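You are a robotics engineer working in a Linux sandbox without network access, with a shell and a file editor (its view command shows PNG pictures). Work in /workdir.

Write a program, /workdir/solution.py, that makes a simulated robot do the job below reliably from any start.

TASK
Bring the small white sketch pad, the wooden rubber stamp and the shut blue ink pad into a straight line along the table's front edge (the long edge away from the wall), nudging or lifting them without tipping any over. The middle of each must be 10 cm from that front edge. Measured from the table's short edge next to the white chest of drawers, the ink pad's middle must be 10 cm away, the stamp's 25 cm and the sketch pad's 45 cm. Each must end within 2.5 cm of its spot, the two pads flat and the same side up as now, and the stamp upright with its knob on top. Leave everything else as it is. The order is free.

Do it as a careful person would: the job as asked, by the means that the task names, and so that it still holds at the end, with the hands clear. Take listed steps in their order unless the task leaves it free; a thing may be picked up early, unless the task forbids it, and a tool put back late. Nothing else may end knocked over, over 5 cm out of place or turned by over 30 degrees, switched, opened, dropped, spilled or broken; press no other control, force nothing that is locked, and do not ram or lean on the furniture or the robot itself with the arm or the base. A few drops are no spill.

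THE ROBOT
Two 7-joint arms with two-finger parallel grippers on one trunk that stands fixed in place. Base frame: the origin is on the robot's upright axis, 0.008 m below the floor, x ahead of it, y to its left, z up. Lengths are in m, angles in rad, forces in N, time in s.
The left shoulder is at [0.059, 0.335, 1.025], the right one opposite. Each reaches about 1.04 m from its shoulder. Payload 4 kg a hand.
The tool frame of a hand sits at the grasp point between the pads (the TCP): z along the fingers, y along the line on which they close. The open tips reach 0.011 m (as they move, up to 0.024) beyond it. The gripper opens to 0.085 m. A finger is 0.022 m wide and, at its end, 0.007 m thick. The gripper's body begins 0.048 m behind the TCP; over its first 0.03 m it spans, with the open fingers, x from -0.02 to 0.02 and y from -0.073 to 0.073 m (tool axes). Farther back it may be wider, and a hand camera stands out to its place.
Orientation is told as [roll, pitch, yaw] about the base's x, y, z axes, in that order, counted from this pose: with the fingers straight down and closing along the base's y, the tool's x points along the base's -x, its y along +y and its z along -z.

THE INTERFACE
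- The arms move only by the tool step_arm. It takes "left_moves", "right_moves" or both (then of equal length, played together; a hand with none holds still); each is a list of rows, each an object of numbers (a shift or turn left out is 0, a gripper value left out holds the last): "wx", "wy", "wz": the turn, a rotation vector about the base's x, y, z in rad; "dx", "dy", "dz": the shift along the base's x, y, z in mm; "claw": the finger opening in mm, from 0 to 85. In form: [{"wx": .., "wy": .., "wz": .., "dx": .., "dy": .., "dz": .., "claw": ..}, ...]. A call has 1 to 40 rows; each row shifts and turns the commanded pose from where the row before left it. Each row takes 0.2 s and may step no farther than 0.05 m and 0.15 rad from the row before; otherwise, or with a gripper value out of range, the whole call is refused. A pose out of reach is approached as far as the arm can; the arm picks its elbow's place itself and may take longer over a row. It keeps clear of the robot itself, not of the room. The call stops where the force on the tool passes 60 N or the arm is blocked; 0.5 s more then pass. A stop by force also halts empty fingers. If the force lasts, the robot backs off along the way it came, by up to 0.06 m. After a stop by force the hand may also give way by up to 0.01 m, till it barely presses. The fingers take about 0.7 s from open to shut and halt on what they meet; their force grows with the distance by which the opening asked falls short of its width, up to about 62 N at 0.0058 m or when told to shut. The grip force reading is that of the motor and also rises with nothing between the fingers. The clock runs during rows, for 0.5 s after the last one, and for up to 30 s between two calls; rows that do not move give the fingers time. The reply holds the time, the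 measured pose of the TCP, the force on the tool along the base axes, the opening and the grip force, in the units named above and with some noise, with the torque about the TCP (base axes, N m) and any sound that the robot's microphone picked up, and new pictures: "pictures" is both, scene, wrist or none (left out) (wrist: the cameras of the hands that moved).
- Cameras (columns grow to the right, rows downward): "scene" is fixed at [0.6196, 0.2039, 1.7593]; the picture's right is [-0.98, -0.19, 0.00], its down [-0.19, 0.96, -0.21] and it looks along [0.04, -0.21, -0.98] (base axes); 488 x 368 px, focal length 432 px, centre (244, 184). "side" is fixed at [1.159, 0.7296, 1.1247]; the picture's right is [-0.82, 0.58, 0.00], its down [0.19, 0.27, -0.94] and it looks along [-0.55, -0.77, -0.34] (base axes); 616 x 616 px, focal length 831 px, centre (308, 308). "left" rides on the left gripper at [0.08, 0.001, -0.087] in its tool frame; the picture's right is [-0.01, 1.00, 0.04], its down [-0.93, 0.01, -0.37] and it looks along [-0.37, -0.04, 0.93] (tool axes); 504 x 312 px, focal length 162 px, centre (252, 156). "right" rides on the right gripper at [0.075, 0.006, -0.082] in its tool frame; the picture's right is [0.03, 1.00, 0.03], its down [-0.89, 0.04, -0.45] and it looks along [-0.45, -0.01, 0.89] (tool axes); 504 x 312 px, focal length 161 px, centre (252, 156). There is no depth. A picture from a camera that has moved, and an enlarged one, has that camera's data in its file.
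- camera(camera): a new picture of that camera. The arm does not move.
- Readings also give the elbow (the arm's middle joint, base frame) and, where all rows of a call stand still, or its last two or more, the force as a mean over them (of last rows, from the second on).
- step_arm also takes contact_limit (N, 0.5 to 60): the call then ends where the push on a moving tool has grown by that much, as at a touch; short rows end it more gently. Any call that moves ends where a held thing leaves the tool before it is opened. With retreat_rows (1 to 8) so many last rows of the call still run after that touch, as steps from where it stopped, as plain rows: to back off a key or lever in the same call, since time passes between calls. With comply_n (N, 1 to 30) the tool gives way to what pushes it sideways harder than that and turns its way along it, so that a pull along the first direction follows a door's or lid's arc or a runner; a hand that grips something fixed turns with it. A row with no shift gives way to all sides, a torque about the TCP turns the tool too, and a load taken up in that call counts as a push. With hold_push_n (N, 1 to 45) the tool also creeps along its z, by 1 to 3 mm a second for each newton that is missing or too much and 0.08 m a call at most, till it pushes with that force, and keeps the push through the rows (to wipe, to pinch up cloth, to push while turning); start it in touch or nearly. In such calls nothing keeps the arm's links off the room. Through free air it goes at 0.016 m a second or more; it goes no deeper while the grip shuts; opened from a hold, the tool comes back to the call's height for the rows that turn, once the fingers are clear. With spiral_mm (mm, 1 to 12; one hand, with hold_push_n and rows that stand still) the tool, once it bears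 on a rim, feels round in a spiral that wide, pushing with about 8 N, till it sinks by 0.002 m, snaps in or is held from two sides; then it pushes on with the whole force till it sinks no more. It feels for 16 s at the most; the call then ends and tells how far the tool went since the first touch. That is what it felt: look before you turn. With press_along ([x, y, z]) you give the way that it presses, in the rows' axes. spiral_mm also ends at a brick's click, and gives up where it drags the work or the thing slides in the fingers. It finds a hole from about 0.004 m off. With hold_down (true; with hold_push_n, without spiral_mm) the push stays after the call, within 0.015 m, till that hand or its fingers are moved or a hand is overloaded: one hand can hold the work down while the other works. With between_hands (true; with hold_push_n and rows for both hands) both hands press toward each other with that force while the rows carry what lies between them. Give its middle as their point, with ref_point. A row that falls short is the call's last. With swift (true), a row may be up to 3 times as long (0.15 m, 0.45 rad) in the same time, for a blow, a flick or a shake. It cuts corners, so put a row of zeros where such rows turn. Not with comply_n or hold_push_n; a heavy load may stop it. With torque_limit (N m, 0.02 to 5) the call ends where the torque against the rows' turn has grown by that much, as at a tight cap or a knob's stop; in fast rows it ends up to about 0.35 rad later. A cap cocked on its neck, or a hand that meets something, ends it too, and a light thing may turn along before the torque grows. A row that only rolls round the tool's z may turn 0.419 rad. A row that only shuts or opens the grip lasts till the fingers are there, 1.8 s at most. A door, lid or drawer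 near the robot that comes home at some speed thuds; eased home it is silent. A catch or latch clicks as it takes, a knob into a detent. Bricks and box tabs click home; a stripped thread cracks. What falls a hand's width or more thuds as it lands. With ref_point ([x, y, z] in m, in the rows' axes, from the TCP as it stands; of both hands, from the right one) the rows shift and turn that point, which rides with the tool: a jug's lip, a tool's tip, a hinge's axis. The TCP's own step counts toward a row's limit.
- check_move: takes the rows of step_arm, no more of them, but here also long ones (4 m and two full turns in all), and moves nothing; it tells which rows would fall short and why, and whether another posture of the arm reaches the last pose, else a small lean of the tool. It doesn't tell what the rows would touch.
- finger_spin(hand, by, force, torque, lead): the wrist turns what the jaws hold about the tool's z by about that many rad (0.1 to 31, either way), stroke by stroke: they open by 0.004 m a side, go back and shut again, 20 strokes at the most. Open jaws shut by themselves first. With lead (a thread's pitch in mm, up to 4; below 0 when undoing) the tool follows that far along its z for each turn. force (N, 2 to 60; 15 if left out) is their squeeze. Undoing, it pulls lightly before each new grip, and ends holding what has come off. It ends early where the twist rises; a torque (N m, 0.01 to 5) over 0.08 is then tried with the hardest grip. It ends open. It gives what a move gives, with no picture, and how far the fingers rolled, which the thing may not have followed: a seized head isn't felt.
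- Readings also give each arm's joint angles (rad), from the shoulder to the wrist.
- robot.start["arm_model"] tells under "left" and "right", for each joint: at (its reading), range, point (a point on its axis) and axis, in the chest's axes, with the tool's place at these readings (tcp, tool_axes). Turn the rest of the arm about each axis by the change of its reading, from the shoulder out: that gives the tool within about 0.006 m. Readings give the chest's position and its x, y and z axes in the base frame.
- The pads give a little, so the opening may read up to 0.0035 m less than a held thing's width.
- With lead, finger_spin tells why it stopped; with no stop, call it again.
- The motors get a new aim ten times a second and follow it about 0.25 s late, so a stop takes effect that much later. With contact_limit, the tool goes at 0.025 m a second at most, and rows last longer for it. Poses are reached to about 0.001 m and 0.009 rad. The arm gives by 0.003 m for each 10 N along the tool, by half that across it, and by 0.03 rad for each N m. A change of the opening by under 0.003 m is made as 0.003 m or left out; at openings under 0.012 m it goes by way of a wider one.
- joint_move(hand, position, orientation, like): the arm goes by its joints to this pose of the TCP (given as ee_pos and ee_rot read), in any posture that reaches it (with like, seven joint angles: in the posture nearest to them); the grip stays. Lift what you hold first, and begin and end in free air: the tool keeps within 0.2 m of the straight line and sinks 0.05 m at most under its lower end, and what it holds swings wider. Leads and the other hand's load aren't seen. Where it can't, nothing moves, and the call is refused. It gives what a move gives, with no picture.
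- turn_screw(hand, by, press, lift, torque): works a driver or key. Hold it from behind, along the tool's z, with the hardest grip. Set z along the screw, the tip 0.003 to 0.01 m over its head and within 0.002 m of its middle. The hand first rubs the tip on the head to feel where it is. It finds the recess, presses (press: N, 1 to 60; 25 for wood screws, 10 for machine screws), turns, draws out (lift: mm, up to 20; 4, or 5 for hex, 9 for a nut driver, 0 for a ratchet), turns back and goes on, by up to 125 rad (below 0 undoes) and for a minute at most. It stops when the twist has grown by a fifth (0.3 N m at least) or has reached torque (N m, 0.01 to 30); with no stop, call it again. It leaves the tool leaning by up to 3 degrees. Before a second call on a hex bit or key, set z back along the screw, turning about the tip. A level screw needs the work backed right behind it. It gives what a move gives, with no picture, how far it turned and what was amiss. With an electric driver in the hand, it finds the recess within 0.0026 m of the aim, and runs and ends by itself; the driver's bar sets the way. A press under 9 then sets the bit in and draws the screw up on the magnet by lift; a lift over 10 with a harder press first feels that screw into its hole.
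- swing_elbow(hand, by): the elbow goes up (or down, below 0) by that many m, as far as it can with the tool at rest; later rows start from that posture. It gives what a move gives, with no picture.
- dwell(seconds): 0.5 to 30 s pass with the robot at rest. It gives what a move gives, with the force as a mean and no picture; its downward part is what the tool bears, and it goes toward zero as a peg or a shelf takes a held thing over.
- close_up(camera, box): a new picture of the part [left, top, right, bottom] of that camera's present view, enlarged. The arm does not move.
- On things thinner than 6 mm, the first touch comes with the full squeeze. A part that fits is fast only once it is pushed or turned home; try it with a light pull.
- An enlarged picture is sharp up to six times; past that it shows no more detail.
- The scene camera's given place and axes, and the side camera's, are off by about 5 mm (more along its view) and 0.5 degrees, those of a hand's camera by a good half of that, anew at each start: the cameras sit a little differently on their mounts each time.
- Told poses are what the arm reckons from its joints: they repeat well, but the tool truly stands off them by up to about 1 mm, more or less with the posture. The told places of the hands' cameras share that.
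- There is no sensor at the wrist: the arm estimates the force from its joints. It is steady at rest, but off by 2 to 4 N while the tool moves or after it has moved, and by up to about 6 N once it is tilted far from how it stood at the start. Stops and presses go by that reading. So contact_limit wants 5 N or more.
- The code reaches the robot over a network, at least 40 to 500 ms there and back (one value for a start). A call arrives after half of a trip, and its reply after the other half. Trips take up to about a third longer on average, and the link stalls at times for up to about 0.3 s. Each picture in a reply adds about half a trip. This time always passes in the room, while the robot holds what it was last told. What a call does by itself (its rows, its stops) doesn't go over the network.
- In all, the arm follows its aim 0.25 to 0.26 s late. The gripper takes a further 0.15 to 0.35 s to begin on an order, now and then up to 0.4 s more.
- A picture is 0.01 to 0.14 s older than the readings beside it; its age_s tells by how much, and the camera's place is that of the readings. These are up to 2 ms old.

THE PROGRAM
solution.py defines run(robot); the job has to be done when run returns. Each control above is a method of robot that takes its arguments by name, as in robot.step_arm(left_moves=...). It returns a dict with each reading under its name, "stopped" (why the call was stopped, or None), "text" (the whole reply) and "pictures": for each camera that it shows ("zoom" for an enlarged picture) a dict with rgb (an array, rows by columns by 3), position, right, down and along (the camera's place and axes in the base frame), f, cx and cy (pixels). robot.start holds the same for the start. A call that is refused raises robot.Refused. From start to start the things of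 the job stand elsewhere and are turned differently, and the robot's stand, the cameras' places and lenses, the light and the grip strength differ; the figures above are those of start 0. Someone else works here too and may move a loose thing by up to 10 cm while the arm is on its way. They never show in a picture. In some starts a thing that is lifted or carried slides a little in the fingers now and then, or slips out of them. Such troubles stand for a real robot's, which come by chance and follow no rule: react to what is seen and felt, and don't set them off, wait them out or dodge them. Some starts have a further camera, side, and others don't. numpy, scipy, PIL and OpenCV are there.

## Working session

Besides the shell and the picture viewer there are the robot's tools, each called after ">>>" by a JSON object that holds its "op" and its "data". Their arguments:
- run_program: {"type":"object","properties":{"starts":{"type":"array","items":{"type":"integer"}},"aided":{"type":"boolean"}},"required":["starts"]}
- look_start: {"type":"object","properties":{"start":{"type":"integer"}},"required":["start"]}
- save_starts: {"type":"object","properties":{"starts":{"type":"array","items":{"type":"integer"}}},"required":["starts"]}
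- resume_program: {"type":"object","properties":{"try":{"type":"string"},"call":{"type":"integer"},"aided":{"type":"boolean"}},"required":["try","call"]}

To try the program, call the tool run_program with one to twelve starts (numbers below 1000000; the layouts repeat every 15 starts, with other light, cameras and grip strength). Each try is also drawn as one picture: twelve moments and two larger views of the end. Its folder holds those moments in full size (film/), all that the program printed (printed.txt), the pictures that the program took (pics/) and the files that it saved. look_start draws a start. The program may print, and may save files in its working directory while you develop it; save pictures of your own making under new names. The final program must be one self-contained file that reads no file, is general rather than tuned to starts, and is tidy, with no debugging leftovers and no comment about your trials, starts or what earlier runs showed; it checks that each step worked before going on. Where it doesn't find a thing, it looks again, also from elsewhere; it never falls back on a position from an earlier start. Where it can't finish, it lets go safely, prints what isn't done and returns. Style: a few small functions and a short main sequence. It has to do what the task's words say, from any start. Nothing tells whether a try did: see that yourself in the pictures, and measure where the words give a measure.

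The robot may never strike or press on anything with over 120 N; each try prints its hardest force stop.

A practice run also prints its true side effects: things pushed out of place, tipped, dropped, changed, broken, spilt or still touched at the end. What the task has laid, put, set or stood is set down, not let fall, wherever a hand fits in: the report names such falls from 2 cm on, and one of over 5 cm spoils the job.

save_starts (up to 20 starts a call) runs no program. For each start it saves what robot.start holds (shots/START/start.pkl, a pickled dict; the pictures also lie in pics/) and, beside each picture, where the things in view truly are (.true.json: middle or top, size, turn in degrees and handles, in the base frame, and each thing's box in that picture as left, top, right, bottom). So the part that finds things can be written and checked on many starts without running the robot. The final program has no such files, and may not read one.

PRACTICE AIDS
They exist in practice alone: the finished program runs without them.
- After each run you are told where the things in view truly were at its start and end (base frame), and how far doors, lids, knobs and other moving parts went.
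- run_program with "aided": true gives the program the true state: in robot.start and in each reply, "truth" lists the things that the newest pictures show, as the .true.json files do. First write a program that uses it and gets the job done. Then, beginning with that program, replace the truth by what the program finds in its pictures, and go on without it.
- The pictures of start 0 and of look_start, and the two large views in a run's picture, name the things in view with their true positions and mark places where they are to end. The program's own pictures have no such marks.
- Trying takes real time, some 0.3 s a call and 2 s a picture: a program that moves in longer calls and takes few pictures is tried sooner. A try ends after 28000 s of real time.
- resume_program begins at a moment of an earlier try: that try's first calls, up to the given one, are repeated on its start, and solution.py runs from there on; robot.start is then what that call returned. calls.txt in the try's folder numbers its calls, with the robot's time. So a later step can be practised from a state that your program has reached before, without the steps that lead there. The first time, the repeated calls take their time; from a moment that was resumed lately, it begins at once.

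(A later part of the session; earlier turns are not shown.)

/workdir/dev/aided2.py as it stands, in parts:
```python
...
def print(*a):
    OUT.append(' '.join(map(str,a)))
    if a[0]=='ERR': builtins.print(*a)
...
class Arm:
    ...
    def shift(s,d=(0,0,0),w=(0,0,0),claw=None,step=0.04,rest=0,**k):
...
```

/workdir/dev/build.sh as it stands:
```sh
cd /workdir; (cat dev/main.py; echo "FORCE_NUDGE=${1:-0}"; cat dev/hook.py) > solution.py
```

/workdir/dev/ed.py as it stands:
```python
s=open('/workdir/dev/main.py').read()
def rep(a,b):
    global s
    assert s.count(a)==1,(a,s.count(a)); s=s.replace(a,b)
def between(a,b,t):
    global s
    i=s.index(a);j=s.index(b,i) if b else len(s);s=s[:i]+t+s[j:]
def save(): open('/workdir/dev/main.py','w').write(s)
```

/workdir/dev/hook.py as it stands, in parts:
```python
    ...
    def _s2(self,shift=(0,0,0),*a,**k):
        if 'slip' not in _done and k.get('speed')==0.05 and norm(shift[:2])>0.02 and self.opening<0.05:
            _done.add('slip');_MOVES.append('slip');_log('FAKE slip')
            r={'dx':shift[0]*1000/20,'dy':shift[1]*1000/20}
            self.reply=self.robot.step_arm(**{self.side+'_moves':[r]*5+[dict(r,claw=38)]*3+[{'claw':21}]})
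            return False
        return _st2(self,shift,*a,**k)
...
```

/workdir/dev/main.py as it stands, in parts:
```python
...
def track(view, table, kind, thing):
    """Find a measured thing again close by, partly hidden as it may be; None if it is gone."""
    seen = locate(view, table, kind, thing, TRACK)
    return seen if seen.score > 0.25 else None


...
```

>>> {"op": "run_program", "data": {"starts": [97,120,121,122,123,124,125,126,128,129,131,134]}}

```text
start 97: the program ran to its end; ended at 173 s after 58 calls; force stops 0; side effects: none; picture: runs/015_start97/film.png
truly, at the start (base frame, m): sketch pad middle [0.883, 0.184, 0.756], turned -105.0 degrees; table front strip top [0.996, 0.396, 0.751], turned -130.0 degrees; rubber stamp middle [0.786, 0.005, 0.79], turned -160.0 degrees; ink pad middle [0.7, -0.115, 0.758], turned -100.0 degrees; ink pad lid middle [0.7, -0.115, 0.765], turned to -0.0 degrees (shut 0.0, open 178.0); graphite pencil middle [0.875, -0.155, 0.755], turned -46.0 degrees; ruler middle [0.864, -0.311, 0.753], turned -34.0 degrees
truly, at the end (base frame, m): sketch pad middle [0.791, 0.184, 0.756], turned -105.0 degrees; rubber stamp middle [0.658, 0.028, 0.79], turned -155.0 degrees; ink pad middle [0.558, -0.085, 0.758], turned -100.0 degrees; ink pad lid middle [0.558, -0.085, 0.765], turned to -0.0 degrees (shut 0.0, open 178.0)
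truly, parts that move: ink pad lid turns from 0 (shut) to 178 (open) degrees: -0 at the start, -0 to -0 on the way, -0 at the end
sl:skex1 sl:inkx1 ca:rubx1

start 120: the program ran to its end; ended at 178 s after 60 calls; force stops 0; side effects: none; picture: runs/015_start120/film.png
truly, at the start (base frame, m): sketch pad middle [0.936, 0.199, 0.775], turned -108.0 degrees; table front strip top [1.038, 0.369, 0.771], turned -133.0 degrees; rubber stamp middle [0.788, -0.074, 0.81], turned -163.0 degrees; ink pad middle [0.655, -0.205, 0.778], turned -103.0 degrees; ink pad lid middle [0.655, -0.205, 0.786], turned to -0.0 degrees (shut 0.0, open 178.0); graphite pencil middle [0.89, -0.185, 0.774], turned -49.0 degrees
truly, at the end (base frame, m): sketch pad middle [0.81, 0.161, 0.775], turned -105.0 degrees; table front strip top [1.038, 0.369, 0.771], turned -133.0 degrees; rubber stamp middle [0.671, 0.01, 0.81], turned -163.0 degrees; ink pad middle [0.565, -0.098, 0.778], turned -102.0 degrees; ink pad lid middle [0.565, -0.098, 0.786], turned to -0.0 degrees (shut 0.0, open 178.0)
truly, parts that move: ink pad lid turns from 0 (shut) to 178 (open) degrees: -0 at the start, -0 to -0 on the way, -0 at the end
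sl:skex1 sl:inkx1 ca:rubx1

start 121: the program ran to its end; ended at 164 s after 55 calls; force stops 0; side effects: none; picture: runs/015_start121/film.png
truly, at the start (base frame, m): sketch pad middle [0.806, 0.15, 0.755], turned -108.0 degrees; table front strip top [0.973, 0.392, 0.75], turned -133.0 degrees; rubber stamp middle [0.688, -0.014, 0.789], turned -163.0 degrees; ink pad middle [0.559, -0.16, 0.757], turned -103.0 degrees; ink pad lid middle [0.559, -0.16, 0.764], turned to -0.0 degrees (shut 0.0, open 178.0); graphite pencil middle [0.826, -0.152, 0.754], turned -49.0 degrees; ruler middle [0.825, -0.308, 0.752], turned -16.0 degrees
truly, at the end (base frame, m): sketch pad middle [0.753, 0.19, 0.755], turned -108.0 degrees; rubber stamp middle [0.618, 0.041, 0.789], turned -163.0 degrees; ink pad middle [0.514, -0.069, 0.757], turned -103.0 degrees; ink pad lid middle [0.514, -0.069, 0.764], turned to -0.0 degrees (shut 0.0, open 178.0)
truly, parts that move: ink pad lid turns from 0 (shut) to 178 (open) degrees: -0 at the start, -0 to -0 on the way, -0 at the end
sl:skex1 sl:inkx1 ca:rubx1

start 122: the program ran to its end; ended at 181 s after 56 calls; force stops 0; side effects: none; picture: runs/015_start122/film.png
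truly, at the start (base frame, m): sketch pad middle [0.794, 0.092, 0.776], turned -112.0 degrees; table front strip top [0.996, 0.36, 0.772], turned -137.0 degrees; rubber stamp middle [0.683, -0.1, 0.811], turned -167.0 degrees; ink pad middle [0.572, -0.176, 0.778], turned -107.0 degrees; ink pad lid middle [0.572, -0.176, 0.786], turned to -0.0 degrees (shut 0.0, open 178.0); graphite pencil middle [0.806, -0.18, 0.775], turned -53.0 degrees; ruler middle [0.782, -0.333, 0.773], turned -66.0 degrees
truly, at the end (base frame, m): sketch pad middle [0.753, 0.167, 0.776], turned -113.0 degrees; rubber stamp middle [0.609, 0.03, 0.811], turned -168.0 degrees; ink pad middle [0.499, -0.073, 0.778], turned -107.0 degrees; ink pad lid middle [0.499, -0.073, 0.786], turned to -0.0 degrees (shut 0.0, open 178.0); ruler middle [0.782, -0.333, 0.773], turned -66.0 degrees
truly, parts that move: ink pad lid turns from 0 (shut) to 178 (open) degrees: -0 at the start, -0 to -0 on the way, -0 at the end
sl:skex1 sl:inkx1 ca:rubx1

start 123: the program ran to its end; ended at 177 s after 56 calls; force stops 0; side effects: none; picture: runs/015_start123/film.png
truly, at the start (base frame, m): sketch pad middle [0.919, 0.134, 0.757], turned -112.0 degrees; table front strip top [1.052, 0.318, 0.753], turned -137.0 degrees; rubber stamp middle [0.761, -0.044, 0.792], turned -167.0 degrees; ink pad middle [0.626, -0.167, 0.759], turned -107.0 degrees; ink pad lid middle [0.626, -0.167, 0.768], turned to -0.0 degrees (shut 0.0, open 178.0); graphite pencil middle [0.863, -0.224, 0.756], turned -53.0 degrees
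truly, at the end (base frame, m): sketch pad middle [0.81, 0.124, 0.757], turned -112.0 degrees; table front strip top [1.052, 0.318, 0.753], turned -137.0 degrees; rubber stamp middle [0.661, -0.012, 0.792], turned -166.0 degrees; ink pad middle [0.55, -0.115, 0.759], turned -107.0 degrees; ink pad lid middle [0.55, -0.115, 0.768], turned to -0.0 degrees (shut 0.0, open 178.0)
truly, parts that move: ink pad lid turns from 0 (shut) to 178 (open) degrees: -0 at the start, -0 to -0 on the way, -0 at the end
sl:skex1 sl:inkx1 ca:rubx1

start 124: the program ran to its end; ended at 164 s after 57 calls; force stops 0; side effects: none; picture: runs/015_start124/film.png
truly, at the start (base frame, m): sketch pad middle [0.72, 0.131, 0.751], turned -108.0 degrees; table front strip top [0.939, 0.407, 0.747], turned -133.0 degrees; rubber stamp middle [0.635, -0.039, 0.786], turned -163.0 degrees; ink pad middle [0.531, -0.156, 0.753], turned -103.0 degrees; ink pad lid middle [0.531, -0.156, 0.761], turned to -0.0 degrees (shut 0.0, open 178.0); ruler middle [0.744, -0.28, 0.748], turned -73.0 degrees; graphite pencil middle [0.795, -0.138, 0.75], turned -49.0 degrees
truly, at the end (base frame, m): sketch pad middle [0.723, 0.208, 0.751], turned -105.0 degrees; rubber stamp middle [0.587, 0.056, 0.786], turned -161.0 degrees; ink pad middle [0.481, -0.053, 0.753], turned -102.0 degrees; ink pad lid middle [0.481, -0.053, 0.761], turned to -0.0 degrees (shut 0.0, open 178.0); ruler middle [0.744, -0.28, 0.748], turned -73.0 degrees
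truly, parts that move: ink pad lid turns from 0 (shut) to 178 (open) degrees: -0 at the start, -0 to -0 on the way, -0 at the end
sl:skex1 sl:inkx1 ca:rubx1

start 125: the program ran to its end; ended at 160 s after 54 calls; force stops 0; side effects: none; picture: runs/015_start125/film.png
truly, at the start (base frame, m): sketch pad middle [0.77, 0.156, 0.766], turned -107.0 degrees; table front strip top [0.957, 0.423, 0.762], turned -132.0 degrees; rubber stamp middle [0.714, 0.012, 0.801], turned -162.0 degrees; ink pad middle [0.547, -0.156, 0.769], turned -102.0 degrees; ink pad lid middle [0.547, -0.156, 0.777], turned to -0.0 degrees (shut 0.0, open 178.0)
truly, at the end (base frame, m): sketch pad middle [0.734, 0.209, 0.766], turned -107.0 degrees; rubber stamp middle [0.598, 0.062, 0.801], turned -163.0 degrees; ink pad middle [0.498, -0.049, 0.769], turned -102.0 degrees; ink pad lid middle [0.498, -0.049, 0.777], turned to -0.0 degrees (shut 0.0, open 178.0)
truly, parts that move: ink pad lid turns from 0 (shut) to 178 (open) degrees: -0 at the start, -0 to -0 on the way, -0 at the end
sl:skex1 sl:inkx1 ca:rubx1

start 126: the program ran to its end; ended at 282 s after 85 calls; force stops 0; side effects: none; picture: runs/015_start126/film.png
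truly, at the start (base frame, m): sketch pad middle [0.885, 0.316, 0.77], turned -103.0 degrees; table front strip top [0.961, 0.503, 0.766], turned -128.0 degrees; rubber stamp middle [0.747, 0.048, 0.806], turned -158.0 degrees; ink pad middle [0.647, -0.054, 0.772], turned -98.0 degrees; ink pad lid middle [0.647, -0.054, 0.78], turned to -0.0 degrees (shut 0.0, open 178.0)
truly, at the end (base frame, m): sketch pad middle [0.752, 0.273, 0.77], turned -82.0 degrees; table front strip top [0.961, 0.503, 0.766], turned -128.0 degrees; rubber stamp middle [0.625, 0.122, 0.806], turned -158.0 degrees; ink pad middle [0.526, 0.003, 0.772], turned -98.0 degrees; ink pad lid middle [0.526, 0.003, 0.78], turned to -0.0 degrees (shut 0.0, open 178.0)
truly, parts that move: ink pad lid turns from 0 (shut) to 178 (open) degrees: -0 at the start, -0 to -0 on the way, -0 at the end; notebook cover turns from 0 (shut) to 182 (open) degrees: 181.6 at the start, 181.6 to 181.6 on the way, 181.6 at the end; purple bubble slides from 0 (shut) to 7 (open) mm: 0 at the start, 0 to 0 on the way, 0 at the end
sl:skex1 nu:skex3 sl:inkx2 ca:rubx1

start 128: the program ran to its end; ended at 195 s after 59 calls; force stops 0; side effects: none; picture: runs/015_start128/film.png
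truly, at the start (base frame, m): sketch pad middle [0.825, 0.05, 0.749], turned -115.0 degrees; table front strip top [1.022, 0.273, 0.745], turned -140.0 degrees; rubber stamp middle [0.719, -0.07, 0.784], turned -170.0 degrees; ink pad middle [0.6, -0.194, 0.752], turned -110.0 degrees; ink pad lid middle [0.6, -0.194, 0.76], turned to -0.0 degrees (shut 0.0, open 178.0); graphite pencil middle [0.807, -0.247, 0.748], turned -56.0 degrees; ruler middle [0.783, -0.434, 0.746], turned -23.0 degrees
truly, at the end (base frame, m): sketch pad middle [0.782, 0.092, 0.749], turned -122.0 degrees; rubber stamp middle [0.626, -0.027, 0.784], turned -170.0 degrees; ink pad middle [0.508, -0.125, 0.752], turned -110.0 degrees; ink pad lid middle [0.508, -0.125, 0.76], turned to -0.0 degrees (shut 0.0, open 178.0)
truly, parts that move: ink pad lid turns from 0 (shut) to 178 (open) degrees: -0 at the start, -0 to -0 on the way, -0 at the end; notebook cover turns from 0 (shut) to 182 (open) degrees: 181.6 at the start, 181.6 to 181.6 on the way, 181.6 at the end
sl:skex1 nu:skex1 sl:inkx1 ca:rubx1

start 129: the program ran to its end; ended at 180 s after 60 calls; force stops 0; side effects: none; picture: runs/015_start129/film.png
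truly, at the start (base frame, m): sketch pad middle [0.885, 0.277, 0.757], turned -103.0 degrees; table front strip top [0.965, 0.449, 0.753], turned -128.0 degrees; rubber stamp middle [0.762, 0.024, 0.792], turned -158.0 degrees; ink pad middle [0.683, -0.071, 0.759], turned -98.0 degrees; ink pad lid middle [0.683, -0.071, 0.767], turned to -0.0 degrees (shut 0.0, open 178.0); ruler middle [0.81, -0.292, 0.754], turned -25.0 degrees; graphite pencil middle [0.864, -0.105, 0.757], turned -44.0 degrees
truly, at the end (base frame, m): sketch pad middle [0.759, 0.225, 0.757], turned -97.0 degrees; rubber stamp middle [0.638, 0.067, 0.792], turned -158.0 degrees; ink pad middle [0.544, -0.048, 0.759], turned -98.0 degrees; ink pad lid middle [0.544, -0.048, 0.767], turned to -0.0 degrees (shut 0.0, open 178.0)
truly, parts that move: ink pad lid turns from 0 (shut) to 178 (open) degrees: -0 at the start, -0 to -0 on the way, -0 at the end
sl:skex1 sl:inkx1 ca:rubx1

start 131: the program ran to its end; ended at 177 s after 57 calls; force stops 0; side effects: none; picture: runs/015_start131/film.png
truly, at the start (base frame, m): sketch pad middle [0.788, 0.07, 0.773], turned -109.0 degrees; table front strip top [1.008, 0.36, 0.768], turned -134.0 degrees; rubber stamp middle [0.715, -0.045, 0.808], turned -164.0 degrees; ink pad middle [0.634, -0.158, 0.775], turned -104.0 degrees; ink pad lid middle [0.634, -0.158, 0.784], turned to -0.0 degrees (shut 0.0, open 178.0); ruler middle [0.759, -0.375, 0.77], turned -41.0 degrees; graphite pencil middle [0.845, -0.19, 0.772], turned -50.0 degrees
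truly, at the end (base frame, m): sketch pad middle [0.768, 0.158, 0.773], turned -109.0 degrees; rubber stamp middle [0.632, 0.014, 0.808], turned -163.0 degrees; ink pad middle [0.525, -0.098, 0.775], turned -104.0 degrees; ink pad lid middle [0.525, -0.098, 0.784], turned to -0.0 degrees (shut 0.0, open 178.0); ruler middle [0.759, -0.375, 0.77], turned -41.0 degrees
truly, parts that move: ink pad lid turns from 0 (shut) to 178 (open) degrees: -0 at the start, -0 to -0 on the way, -0 at the end
sl:skex1 sl:inkx1 ca:rubx1

start 134: the program ran to its end; ended at 273 s after 85 calls; force stops 0; side effects: none; picture: runs/015_start134/film.png
truly, at the start (base frame, m): sketch pad middle [0.948, 0.146, 0.745], turned -115.0 degrees; table front strip top [1.04, 0.286, 0.74], turned -140.0 degrees; rubber stamp middle [0.831, -0.031, 0.779], turned -170.0 degrees; ink pad middle [0.62, -0.191, 0.747], turned -110.0 degrees; ink pad lid middle [0.62, -0.191, 0.754], turned to -0.0 degrees (shut 0.0, open 178.0); graphite pencil middle [0.827, -0.226, 0.744], turned -56.0 degrees; ruler middle [0.778, -0.423, 0.742], turned -34.0 degrees
truly, at the end (base frame, m): sketch pad middle [0.811, 0.117, 0.745], turned -110.0 degrees; table front strip top [1.04, 0.286, 0.74], turned -140.0 degrees; rubber stamp middle [0.657, -0.006, 0.779], turned -170.0 degrees; ink pad middle [0.538, -0.105, 0.747], turned -110.0 degrees; ink pad lid middle [0.538, -0.105, 0.755], turned to -0.0 degrees (shut 0.0, open 178.0)
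truly, parts that move: ink pad lid turns from 0 (shut) to 178 (open) degrees: -0 at the start, -0 to -0 on the way, -0 at the end; notebook cover turns from 0 (shut) to 182 (open) degrees: 181.6 at the start, 181.6 to 181.6 on the way, 181.6 at the end
sl:skex1 nu:skex5 sl:inkx1 ca:rubx1
```

```bash
cd /workdir && for s in 97 120 134 126; do echo == $s; sed -n '/^CARRY/,$p' runs/015_start$s/out.txt | cut -c1-190; done
```

```text
== 97
CARRY rubber stamp [-0.129  0.024]
   t=125.7 r [ 35  12 -43] tip [0.7919 0.0047 0.8519] lean 0.90 F [1.1, 1.3, -0.5] w 0.0644 
   track rubber stamp sc 0.44 at [0.79  0.006] yaw 16 size [62. 34.]
   t=129.7 r [  0   0 -78] tip [0.7912 0.0051 0.7735] lean 0.90 F [1.7, 1.2, 0.7] w 0.0644 
   t=132.5 r [  0   0 -20] tip [0.7915 0.0049 0.7534] lean 0.90 F [0.8, 1.4, 0.2] w 0.0644 
   t=133.7 r [0 0 0] tip [0.7915 0.0049 0.7538] lean 0.90 F [0.9, 1.5, 0.3] w 0.0644 
   track rubber stamp sc 0.27 at [0.79  0.006] yaw 20 size [62. 34.]
   t=135.1 r [0 0 0] tip [0.7914 0.0049 0.7537] lean 0.90 F [0.9, 1.5, 0.2] w 0.0403 
   t=136.9 r [0 0 0] tip [0.7914 0.0049 0.7538] lean 0.90 F [0.9, 1.5, 0.2] w 0.0301 
   t=138.2 r [0 0 0] tip [0.7914 0.0049 0.7537] lean 0.90 F [0.8, 1.5, 0.1] w 0.0301 
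   t=139.2 r [ 0  0 10] tip [0.7912 0.0048 0.7636] lean 0.90 F [1.8, 1.0, -2.0] w 0.0301 
   t=144.2 r [-129   24    0] tip [0.6616 0.0293 0.7639] lean 0.90 F [1.8, 0.6, -1.7] w 0.0301 
   t=146.1 r [  0   0 -12] tip [0.6622 0.0295 0.754 ] lean 0.90 F [2.0, 0.5, 2.7] w 0.0301 
   t=147.6 r [0 0 0] tip [0.6617 0.0291 0.7524] lean 0.90 F [0.9, 1.3, -1.1] w 0.036 
   t=148.8 r [0 0 0] tip [0.6617 0.0291 0.7524] lean 0.90 F [0.9, 1.2, -1.0] w 0.0619 
   t=150.4 r [ 0  0 99] tip [0.6615 0.0284 0.8512] lean 0.90 F [1.8, 1.2, 0.0] w 0.0619 
   t=152.6 r [-36 -17  45] tip [0.6124 0.0049 0.8934] lean 0.30 F [-0.1, 1.5, -0.3] w 0.0848 
   search rubber stamp sc 0.36 at [0.663 0.028] yaw 25 size [61. 30.]
   notice sketch pad sc 0.34 at [ 0.585 -0.09 ] yaw -10 size [130. 104.] off 341
   notice ink pad sc 0.63 at [ 0.563 -0.082] yaw 80 size [102.  77.] off 2
   t=157.8 r [-101 -110    0] tip [ 0.51   -0.1051  0.8924] lean 0.30 F [0.8, 1.4, -0.2] w 0.0848 
   search ink pad sc 0.69 at [ 0.563 -0.084] yaw 80 size [102.  77.]
   notice sketch pad sc 0.08 at [ 0.524 -0.178] yaw -42 size [165. 122.] off 448
   notice rubber stamp sc 0.21 at [0.661 0.025] yaw 25 size [56. 32.] off 4
   t=163.6 r [ -73 -232  136] tip [ 0.4359 -0.3355  1.0296] lean 0.30 F [0.9, 1.0, 0.0] w 0.0848 
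   t=166.7 l [ 301 -147 -136] tip [0.7377 0.189  0.8924] lean 0.30 F [-0.5, -0.4, 0.1] w 0.0848 
   search sketch pad sc 0.75 at [0.791 0.182] yaw -15 size [147. 106.]
   notice ink pad sc 0.00 at [0.4   0.556] yaw -91 size [96. 62.] off 661
   notice rubber stamp sc 0.11 at [0.655 0.024] yaw 34 size [72. 30.] off 9
   t=173.3 l [-302  147  136] tip [0.4351 0.3359 1.0285] lean 0.30 F [0.1, -1.3, -1.8] w 0.0848 
TABLE Table(corner=array([ 0.42487883, -0.09695636]), axes=array([[ 0.64619727,  0.76317042],
       [ 0.76317042, -0.64619727]]), z=np.float64(0.7514316143245867)) [array([0.792, 0.182]), array([ 0.566, -0.085]), array([0.663, 0.029])]
== 120
CARRY rubber stamp [-0.119  0.085]
   t=130.0 r [ 38  10 -44] tip [ 0.7929 -0.0732  0.8699] lean 0.90 F [2.1, -2.1, 0.6] w 0.064 
   track rubber stamp sc 0.45 at [ 0.791 -0.074] yaw 16 size [64. 30.]
   t=134.0 r [  0   0 -78] tip [ 0.7928 -0.0727  0.7935] lean 0.90 F [0.9, 0.5, 1.9] w 0.064 
   t=136.8 r [  0   0 -21] tip [ 0.7929 -0.0724  0.772 ] lean 0.90 F [1.3, 1.0, 1.1] w 0.064 
   t=138.0 r [0 0 0] tip [ 0.793  -0.0725  0.7726] lean 0.90 F [1.3, 1.0, 1.1] w 0.064 
   track rubber stamp sc 0.29 at [ 0.79  -0.074] yaw 19 size [64. 30.]
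   t=139.6 r [0 0 0] tip [ 0.793  -0.0725  0.7726] lean 0.90 F [1.4, 1.0, 1.0] w 0.04 
   t=141.5 r [0 0 0] tip [ 0.793  -0.0725  0.7726] lean 0.90 F [1.3, 1.1, 1.1] w 0.0304 
   t=142.8 r [0 0 0] tip [ 0.793  -0.0726  0.7725] lean 0.90 F [1.2, 1.0, 1.1] w 0.0304 
   t=143.8 r [ 0  0 10] tip [ 0.7932 -0.0726  0.7826] lean 0.90 F [2.5, -0.1, -1.6] w 0.0304 
   t=149.5 r [-119   85    0] tip [0.6749 0.012  0.7825] lean 0.90 F [1.6, -0.5, 0.2] w 0.0304 
   t=151.3 r [  0   0 -11] tip [0.6755 0.0123 0.7729] lean 0.90 F [1.9, -0.4, 4.2] w 0.0304 
   t=152.5 r [0 0 0] tip [0.6756 0.0123 0.7715] lean 0.90 F [1.3, 0.2, 2.0] w 0.0365 
   t=153.7 r [0 0 0] tip [0.6757 0.0123 0.7717] lean 0.90 F [1.4, 0.2, 2.1] w 0.0624 
   t=155.3 r [ 0  0 99] tip [0.6749 0.0125 0.8702] lean 0.90 F [2.1, -0.3, -0.3] w 0.0624 
   t=157.5 r [-34 -18  44] tip [ 0.6271 -0.0106  0.9115] lean 0.30 F [3.4, -2.0, 1.9] w 0.0851 
   search rubber stamp sc 0.32 at [0.675 0.012] yaw 17 size [62. 30.]
   notice sketch pad sc 0.22 at [ 0.581 -0.106] yaw 75 size [126. 110.] off 349
   notice ink pad sc 0.65 at [ 0.568 -0.098] yaw 78 size [122.  75.] off 1
   t=162.7 r [-109 -105    0] tip [ 0.5173 -0.1152  0.9119] lean 0.30 F [2.6, 0.4, 1.8] w 0.0851 
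   search ink pad sc 0.65 at [ 0.569 -0.097] yaw 78 size [122.  75.]
   notice sketch pad sc 0.06 at [ 0.458 -0.128] yaw 20 size [133. 101.] off 452
   notice rubber stamp sc 0.13 at [0.674 0.012] yaw 30 size [62. 29.] off 1
   t=168.3 r [ -81 -222  117] tip [ 0.4362 -0.3356  1.0287] lean 0.30 F [1.4, 1.4, 1.2] w 0.0851 
   t=171.5 l [ 316 -164 -120] tip [0.7511 0.1717 0.9084] lean 0.30 F [0.8, 0.8, -0.6] w 0.0851 
   search sketch pad sc 0.73 at [0.808 0.158] yaw -15 size [152. 107.]
   notice ink pad sc 0.03 at [0.846 0.147] yaw 74 size [104.  67.] off 369
   notice rubber stamp sc 0.18 at [0.669 0.009] yaw 12 size [62. 27.] off 6
   t=178.1 l [-316  164  120] tip [0.4353 0.3344 1.0283] lean 0.30 F [1.6, 0.3, 1.2] w 0.0851 
TABLE Table(corner=array([ 0.43127619, -0.10530289]), axes=array([[ 0.67636079,  0.73657048],
       [ 0.73657048, -0.67636079]]), z=np.float64(0.770421305163974)) [array([0.809, 0.159]), array([ 0.573, -0.099]), array([0.674, 0.011])]
== 134
CARRY rubber stamp [-0.174  0.023]
   t=221.6 r [ 38  11 -47] tip [ 0.8276 -0.0292  0.8404] lean 0.90 F [0.8, 1.7, -0.8] w 0.0644 
   track rubber stamp sc 0.50 at [ 0.828 -0.028] yaw 9 size [59. 29.]
   t=225.6 r [  0   0 -79] tip [ 0.828  -0.0293  0.7617] lean 0.90 F [1.0, 1.5, -0.2] w 0.0644 
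   t=228.5 r [  0   0 -20] tip [ 0.8273 -0.0294  0.7417] lean 0.90 F [1.3, 1.7, 0.4] w 0.0644 
   t=229.8 r [0 0 0] tip [ 0.8275 -0.0296  0.7422] lean 0.90 F [1.3, 1.8, 0.4] w 0.0644 
   track rubber stamp sc 0.36 at [ 0.83  -0.028] yaw 11 size [59. 29.]
   t=231.4 r [0 0 0] tip [ 0.8276 -0.0297  0.742 ] lean 0.90 F [1.2, 1.2, -0.2] w 0.0403 
   t=233.4 r [0 0 0] tip [ 0.8274 -0.0296  0.7427] lean 0.90 F [1.7, 1.6, 0.8] w 0.0295 
   t=234.8 r [0 0 0] tip [ 0.8274 -0.0295  0.7426] lean 0.90 F [1.6, 1.8, 0.5] w 0.0295 
   t=235.8 r [ 0  0 10] tip [ 0.8284 -0.0302  0.7525] lean 0.90 F [0.9, 1.1, -1.3] w 0.0295 
   t=242.5 r [-174   23    0] tip [ 0.654  -0.0055  0.7525] lean 0.90 F [1.3, 2.0, -1.6] w 0.0295 
   t=244.8 r [  0   0 -12] tip [ 0.6541 -0.005   0.7422] lean 0.90 F [1.1, 2.1, 1.8] w 0.0295 stopped in row 6 (right hand): the force on the tool changed by as much as was asked; the 
   t=246.1 r [0 0 0] tip [ 0.6541 -0.005   0.7422] lean 0.90 F [1.1, 1.9, 1.0] w 0.0356 
   t=247.6 r [0 0 0] tip [ 0.6541 -0.005   0.7422] lean 0.90 F [1.1, 1.9, 1.1] w 0.0616 
   t=249.2 r [ 0  0 98] tip [ 0.654  -0.0053  0.8401] lean 0.90 F [1.8, 1.4, -0.7] w 0.0616 
   t=251.4 r [-34 -16  47] tip [ 0.6052 -0.0258  0.884 ] lean 0.30 F [0.0, 0.1, -1.1] w 0.0853 
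   search rubber stamp sc 0.35 at [ 0.654 -0.004] yaw 10 size [59. 29.]
   notice sketch pad sc 0.33 at [ 0.562 -0.117] yaw -20 size [133. 115.] off 341
   notice ink pad sc 0.40 at [ 0.535 -0.103] yaw 70 size [112.  69.] off 1
   t=256.7 r [-120  -96    0] tip [ 0.485  -0.122   0.8845] lean 0.30 F [1.0, 1.1, -0.8] w 0.0853 
   search ink pad sc 0.68 at [ 0.535 -0.104] yaw 70 size [112.  67.]
   notice sketch pad sc 0.07 at [ 0.481 -0.191] yaw -51 size [168. 112.] off 451
   notice rubber stamp sc 0.10 at [ 0.53  -0.197] yaw 72 size [69. 27.] off 229
   t=262.6 r [ -49 -215  144] tip [ 0.436  -0.3355  1.0293] lean 0.30 F [2.1, 0.9, -0.6] w 0.0853 
   t=265.9 l [ 323 -200 -152] tip [0.7587 0.1371 0.8769] lean 0.30 F [0.6, 0.5, 0.4] w 0.0853 
   search sketch pad sc 0.73 at [0.813 0.114] yaw -20 size [147. 104.]
   notice ink pad sc 0.00 at [0.421 0.489] yaw -91 size [96. 62.] off 604
   notice rubber stamp sc 0.13 at [ 0.657 -0.012] yaw 12 size [67. 37.] off 8
   t=272.6 l [-323  199  152] tip [0.4346 0.3347 1.0289] lean 0.31 F [-0.3, -0.3, 0.2] w 0.0853 
TABLE Table(corner=array([ 0.39620436, -0.08802245]), axes=array([[ 0.77299411,  0.6344132 ],
       [ 0.6344132 , -0.77299411]]), z=np.float64(0.7397494725729158)) [array([0.807, 0.12 ]), array([ 0.537, -0.102]), array([ 0.653, -0.007])]
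== 126
CARRY rubber stamp [-0.119  0.07 ]
   t=229.5 r [ 27  27 -45] tip [0.7437 0.0514 0.8657] lean 0.90 F [2.6, 0.0, 0.6] w 0.0644 
   track rubber stamp sc 0.50 at [0.744 0.051] yaw 22 size [62. 30.]
   t=233.7 r [  0   0 -77] tip [0.7441 0.051  0.7893] lean 0.90 F [2.5, 0.2, 2.3] w 0.0644 
   t=236.7 r [  0   0 -21] tip [0.7443 0.0509 0.7681] lean 0.90 F [0.1, 0.5, 1.9] w 0.0644 
   t=238.0 r [0 0 0] tip [0.7443 0.0509 0.7683] lean 0.90 F [0.1, 0.6, 1.9] w 0.0644 
   track rubber stamp sc 0.33 at [0.744 0.051] yaw 21 size [62. 30.]
   t=239.6 r [0 0 0] tip [0.7443 0.0508 0.7683] lean 0.90 F [0.1, 0.6, 2.0] w 0.0405 
   t=241.7 r [0 0 0] tip [0.7443 0.0509 0.7683] lean 0.90 F [0.0, 0.6, 2.0] w 0.0304 
   t=243.1 r [0 0 0] tip [0.7443 0.0509 0.7683] lean 0.90 F [0.0, 0.6, 2.0] w 0.0304 
   t=244.3 r [ 0  0 10] tip [0.7438 0.0507 0.778 ] lean 0.90 F [2.6, 1.0, -0.1] w 0.0304 
   t=249.7 r [-119   70    0] tip [0.6236 0.1196 0.7778] lean 0.90 F [3.2, -0.9, 1.5] w 0.0304 
   t=251.7 r [  0   0 -10] tip [0.6239 0.1204 0.7686] lean 0.90 F [1.2, -1.7, 1.7] w 0.0304 
   t=253.0 r [0 0 0] tip [0.624  0.1205 0.7674] lean 0.90 F [0.8, -2.0, 1.5] w 0.0364 
   t=254.6 r [0 0 0] tip [0.624  0.1205 0.7674] lean 0.90 F [0.9, -1.9, 1.5] w 0.0624 
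   t=256.3 r [ 0  0 99] tip [0.6236 0.12   0.8673] lean 0.90 F [3.2, -1.1, 0.1] w 0.0624 
   t=258.6 r [-32 -30  44] tip [0.5788 0.0831 0.9089] lean 0.30 F [-0.3, 0.5, 1.5] w 0.0853 
   search rubber stamp sc 0.31 at [0.622 0.124] yaw 22 size [62. 29.]
   notice sketch pad sc 0.27 at [ 0.549 -0.002] yaw -9 size [134. 117.] off 346
   notice ink pad sc 0.56 at [0.524 0.006] yaw 82 size [114.  75.] off 8
   t=265.9 r [-140 -420  120] tip [ 0.4371 -0.3351  1.0293] lean 0.29 F [2.5, 3.2, -0.1] w 0.0853 
   t=269.0 l [  49 -299 -120] tip [0.4837 0.0373 0.908 ] lean 0.30 F [0.0, 2.6, 1.4] w 0.0848 
   search ink pad sc 0.69 at [0.531 0.002] yaw 81 size [115.  78.]
   notice sketch pad sc 0.12 at [0.477 0.094] yaw 56 size [126. 112.] off 332
   notice rubber stamp sc 0.20 at [0.63  0.119] yaw 19 size [64. 32.] off 9
   t=275.7 l [214 247   0] tip [0.6976 0.2825 0.908 ] lean 0.30 F [-0.6, 1.0, 0.0] w 0.0848 
   search sketch pad sc 0.76 at [0.756 0.275] yaw 8 size [154. 109.]
   notice ink pad sc 0.00 at [0.365 0.648] yaw -91 size [96. 83.] off 667
   notice rubber stamp sc 0.13 at [0.628 0.127] yaw 13 size [62. 27.] off 6
   t=281.9 l [-264   52  120] tip [0.4333 0.3338 1.0288] lean 0.30 F [-1.4, 0.9, 0.5] w 0.0848 
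TABLE Table(corner=array([ 0.39065732, -0.01109981]), axes=array([[ 0.62827714,  0.77798961],
       [ 0.77798961, -0.62827714]]), z=np.float64(0.7666280867735754)) [array([0.751, 0.276]), array([0.531, 0.004]), array([0.626, 0.121])]
```

>>> {"op": "look_start", "data": {"start": 134}}

```text
time: 0.0
left_ee_pos: [0.516, 0.1698, 1.0129]
left_ee_rot: [0.0, 0.0, 0.0]
left_force: [0.0, 0.0, 0.0]
left_ft_torque: [0.0, 0.0, 0.0]
left_gripper_width: 0.0853
left_finger_force: 0.0
left_joint angles: [-0.127, 0.56, -0.789, 1.375, 0.394, 1.367, 2.478]
left_elbow: [0.2768, 0.3651, 1.3838]
right_ee_pos: [0.5134, -0.1778, 0.9708]
right_ee_rot: [0.002, 0.0, 0.0]
right_force: [0.0, 0.0, 0.0]
right_ft_torque: [0.0, 0.0, 0.0]
right_gripper_width: 0.0853
right_finger_force: 0.1
right_joint angles: [-0.173, 0.6, -0.827, 1.482, 0.452, 1.257, 2.435]
right_elbow: [0.2889, -0.378, 1.3739]
chest position: [-0.0001, -0.0001, 1.0248]
chest axes: [[1.0, -0.0004, 0.0], [0.0004, 1.0, 0.0], [0.0, 0.0, 1.0]]
pictures: runs/016_start134/pics/000_scene.png, runs/016_start134/pics/000_right.png, runs/016_start134/pics/000_left.png, runs/016_start134/pics/000_side.png
```

View /workdir/runs/015_start134/film.png

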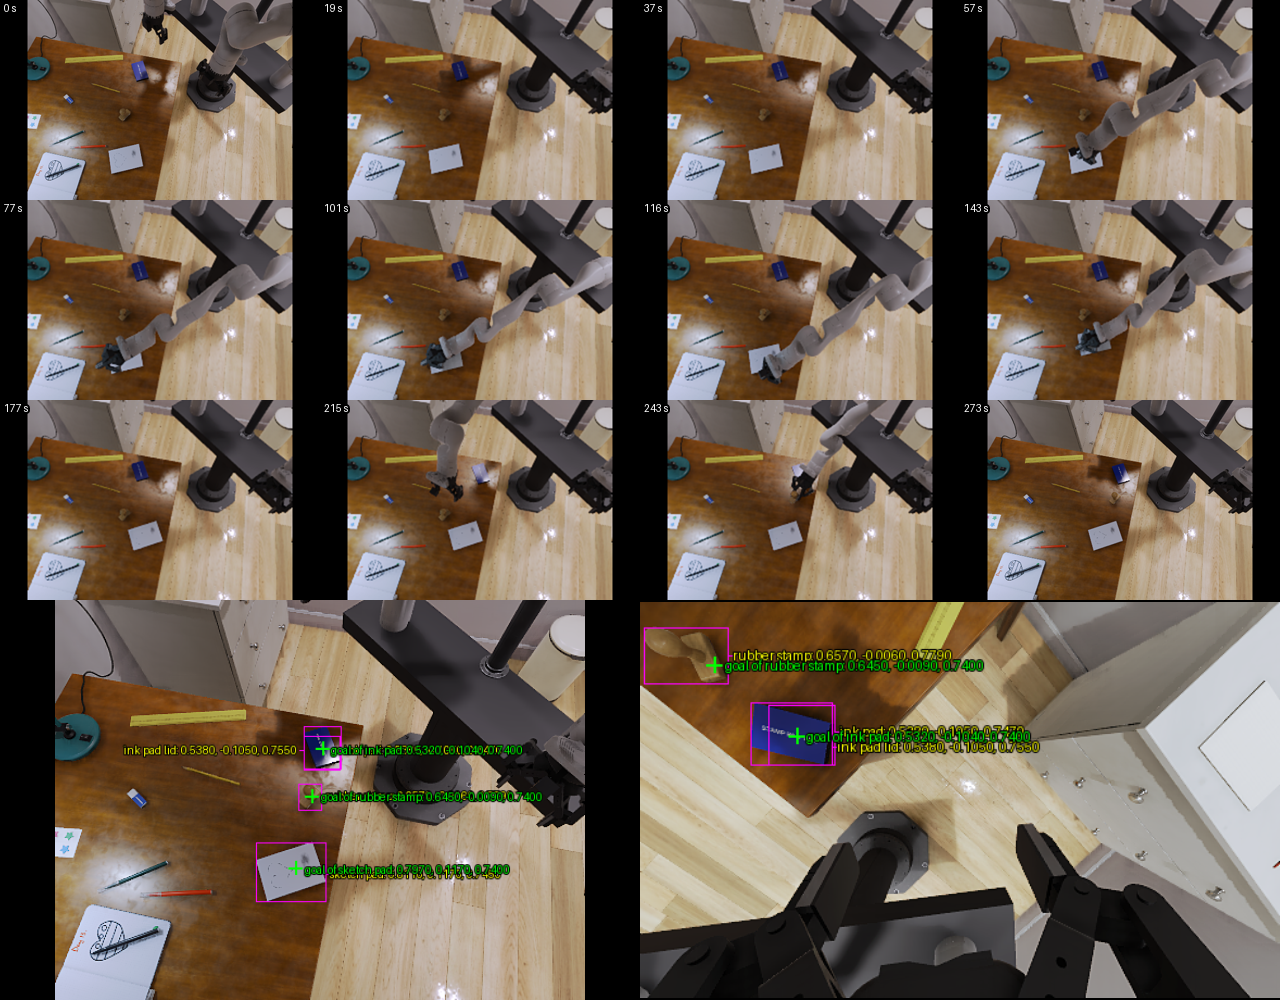

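```bash
cd /workdir && for d in runs/015_start*; do echo $d $(sed -n '/^CARRY/,$p' $d/out.txt | grep "track" | awk '{print $5}' | tr '\n' ' ') $(sed -n '/^CARRY/,$p' $d/out.txt | sed -n '9p' | awk '{print $2, $NF}'); done; ls runs/015_start97/pics | tail -12; cat runs/015_start97/calls.txt | tail -25 | cut -c1-150
```

```text
runs/015_start120 0.45 0.29 r 0.0304
runs/015_start121 0.47 0.35 r 0.03
runs/015_start122 0.46 0.38 r 0.0304
runs/015_start123 0.44 0.28 r 0.0303
runs/015_start124 0.47 0.33 r 0.03
runs/015_start125 0.50 0.33 r 0.0302
runs/015_start126 0.50 0.33 r 0.0304
runs/015_start128 0.49 0.34 r 0.03
runs/015_start129 0.44 0.33 r 0.0301
runs/015_start131 0.45 0.31 r 0.0304
runs/015_start134 0.50 0.36 r 0.0295
runs/015_start97 0.44 0.27 r 0.0301
063_right.json
063_right.png
075_right.json
075_right.png
077_right.json
077_right.png
078_right.json
078_right.png
080_left.json
080_left.png
081_left.json
081_left.png
34 105.5 s step_arm
35 107.3 s step_arm
36 109.1 s step_arm
37 110.6 s step_arm
38 112.4 s step_arm
39 113.8 s step_arm
40 119.7 s step_arm
41 125.7 s step_arm
42 129.7 s step_arm
43 132.5 s step_arm
44 133.7 s step_arm
45 135.1 s step_arm
46 136.9 s step_arm
47 138.2 s step_arm
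48 139.2 s step_arm
49 144.2 s step_arm
50 146.1 s step_arm
51 147.6 s step_arm
52 148.8 s step_arm
53 150.4 s step_arm
54 152.6 s step_arm
55 157.8 s step_arm
56 163.6 s step_arm
57 166.7 s step_arm
58 173.3 s step_arm
```

```bash
cd /workdir && ls runs/015_start97/pics | grep png | tail -8 | tr '\n' ' '; python -c "
import cv2,numpy as np,glob
ims=[]
for s in (97,123):
    fs=sorted(glob.glob(f'runs/015_start{s}/pics/*_right.png'))
    print(fs[-6:])
    ims.append(np.hstack([cv2.resize(cv2.imread(f),None,fx=1.5,fy=1.5) for f in fs[-5:-3]]))
cv2.imwrite('/tmp/m.png',np.vstack(ims))"
```

```text
057_right.png 059_right.png 063_right.png 075_right.png 077_right.png 078_right.png 080_left.png 081_left.png ['runs/015_start97/pics/057_right.png', 'runs/015_start97/pics/059_right.png', 'runs/015_start97/pics/063_right.png', 'runs/015_start97/pics/075_right.png', 'runs/015_start97/pics/077_right.png', 'runs/015_start97/pics/078_right.png']
['runs/015_start123/pics/054_right.png', 'runs/015_start123/pics/056_right.png', 'runs/015_start123/pics/060_right.png', 'runs/015_start123/pics/072_right.png', 'runs/015_start123/pics/073_right.png', 'runs/015_start123/pics/075_right.png']
```

View /tmp/m.png

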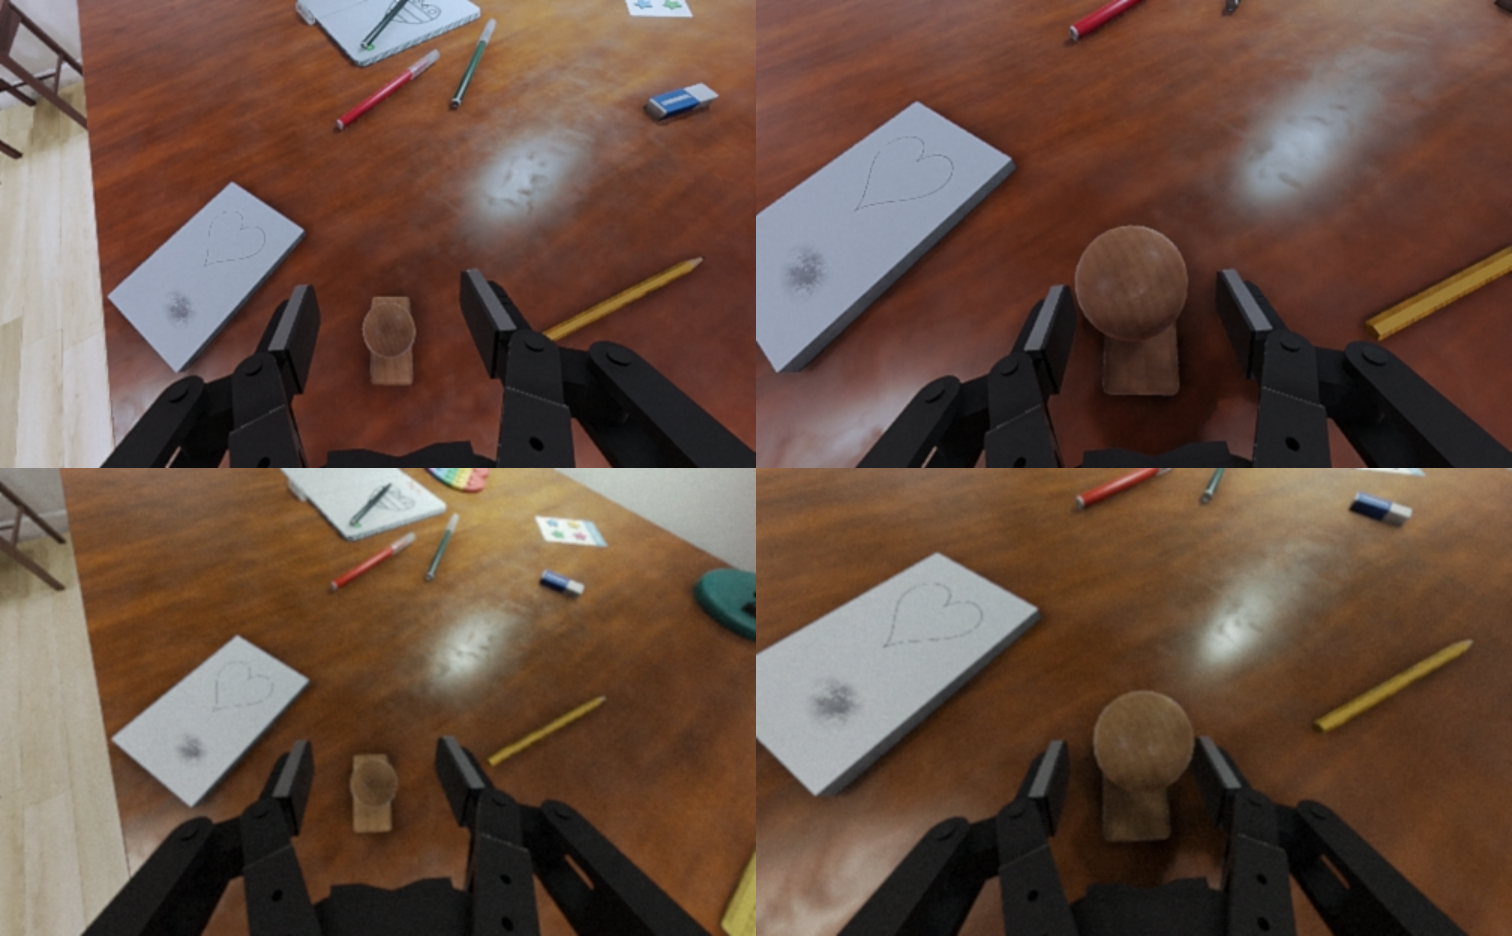

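```bash
cd /workdir && cat runs/01[1-5]_start*/out.txt | grep " track " | awk '{k=$2; if ($4=="None") n[k]++; else print k, $5} END {for (k in n) print k, "None", n[k] > "/dev/stderr"}' | sort | awk '{a[$1]=a[$1]" "$2; c[$1]++} END {for(k in a) print k, c[k], substr(a[k],1,120)}'
cd dev && python - <<'E'
from ed import *
rep("seen.score > 0.25 else None","seen.score > 0.22 else None"); save()
s=open('hook.py').read()
s=s.replace("k.get('speed')==0.05","k.get('speed')==0.03").replace("self.opening<0.05:","0.02<self.opening<0.05:").replace("r={'dx':shift[0]*1000/20,'dy':shift[1]*1000/20}","r={'dx':shift[0]*6/norm(shift),'dy':shift[1]*6/norm(shift)}").replace("[dict(r,claw=38)]*3+[{'claw':21}]","[dict(r,claw=40)]*4")
open('hook.py','w').write(s)
E
cd .. && grep -n "0.22 else" dev/main.py && sh dev/build.sh 2
```

```text
ink 325  0.30 0.30 0.30 0.30 0.30 0.30 0.30 0.30 0.30 0.30 0.30 0.31 0.31 0.31 0.31 0.31 0.31 0.31 0.31 0.31 0.31 0.31 0.31 0.31
rubber 126  0.26 0.27 0.28 0.29 0.29 0.29 0.30 0.30 0.30 0.31 0.31 0.31 0.31 0.32 0.32 0.32 0.32 0.32 0.32 0.33 0.33 0.33 0.33 0.33
sketch 245  0.34 0.34 0.34 0.35 0.35 0.35 0.35 0.35 0.35 0.35 0.35 0.35 0.35 0.35 0.35 0.35 0.35 0.35 0.35 0.35 0.35 0.35 0.35 0.35
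224:    return seen if seen.score > 0.22 else None
```

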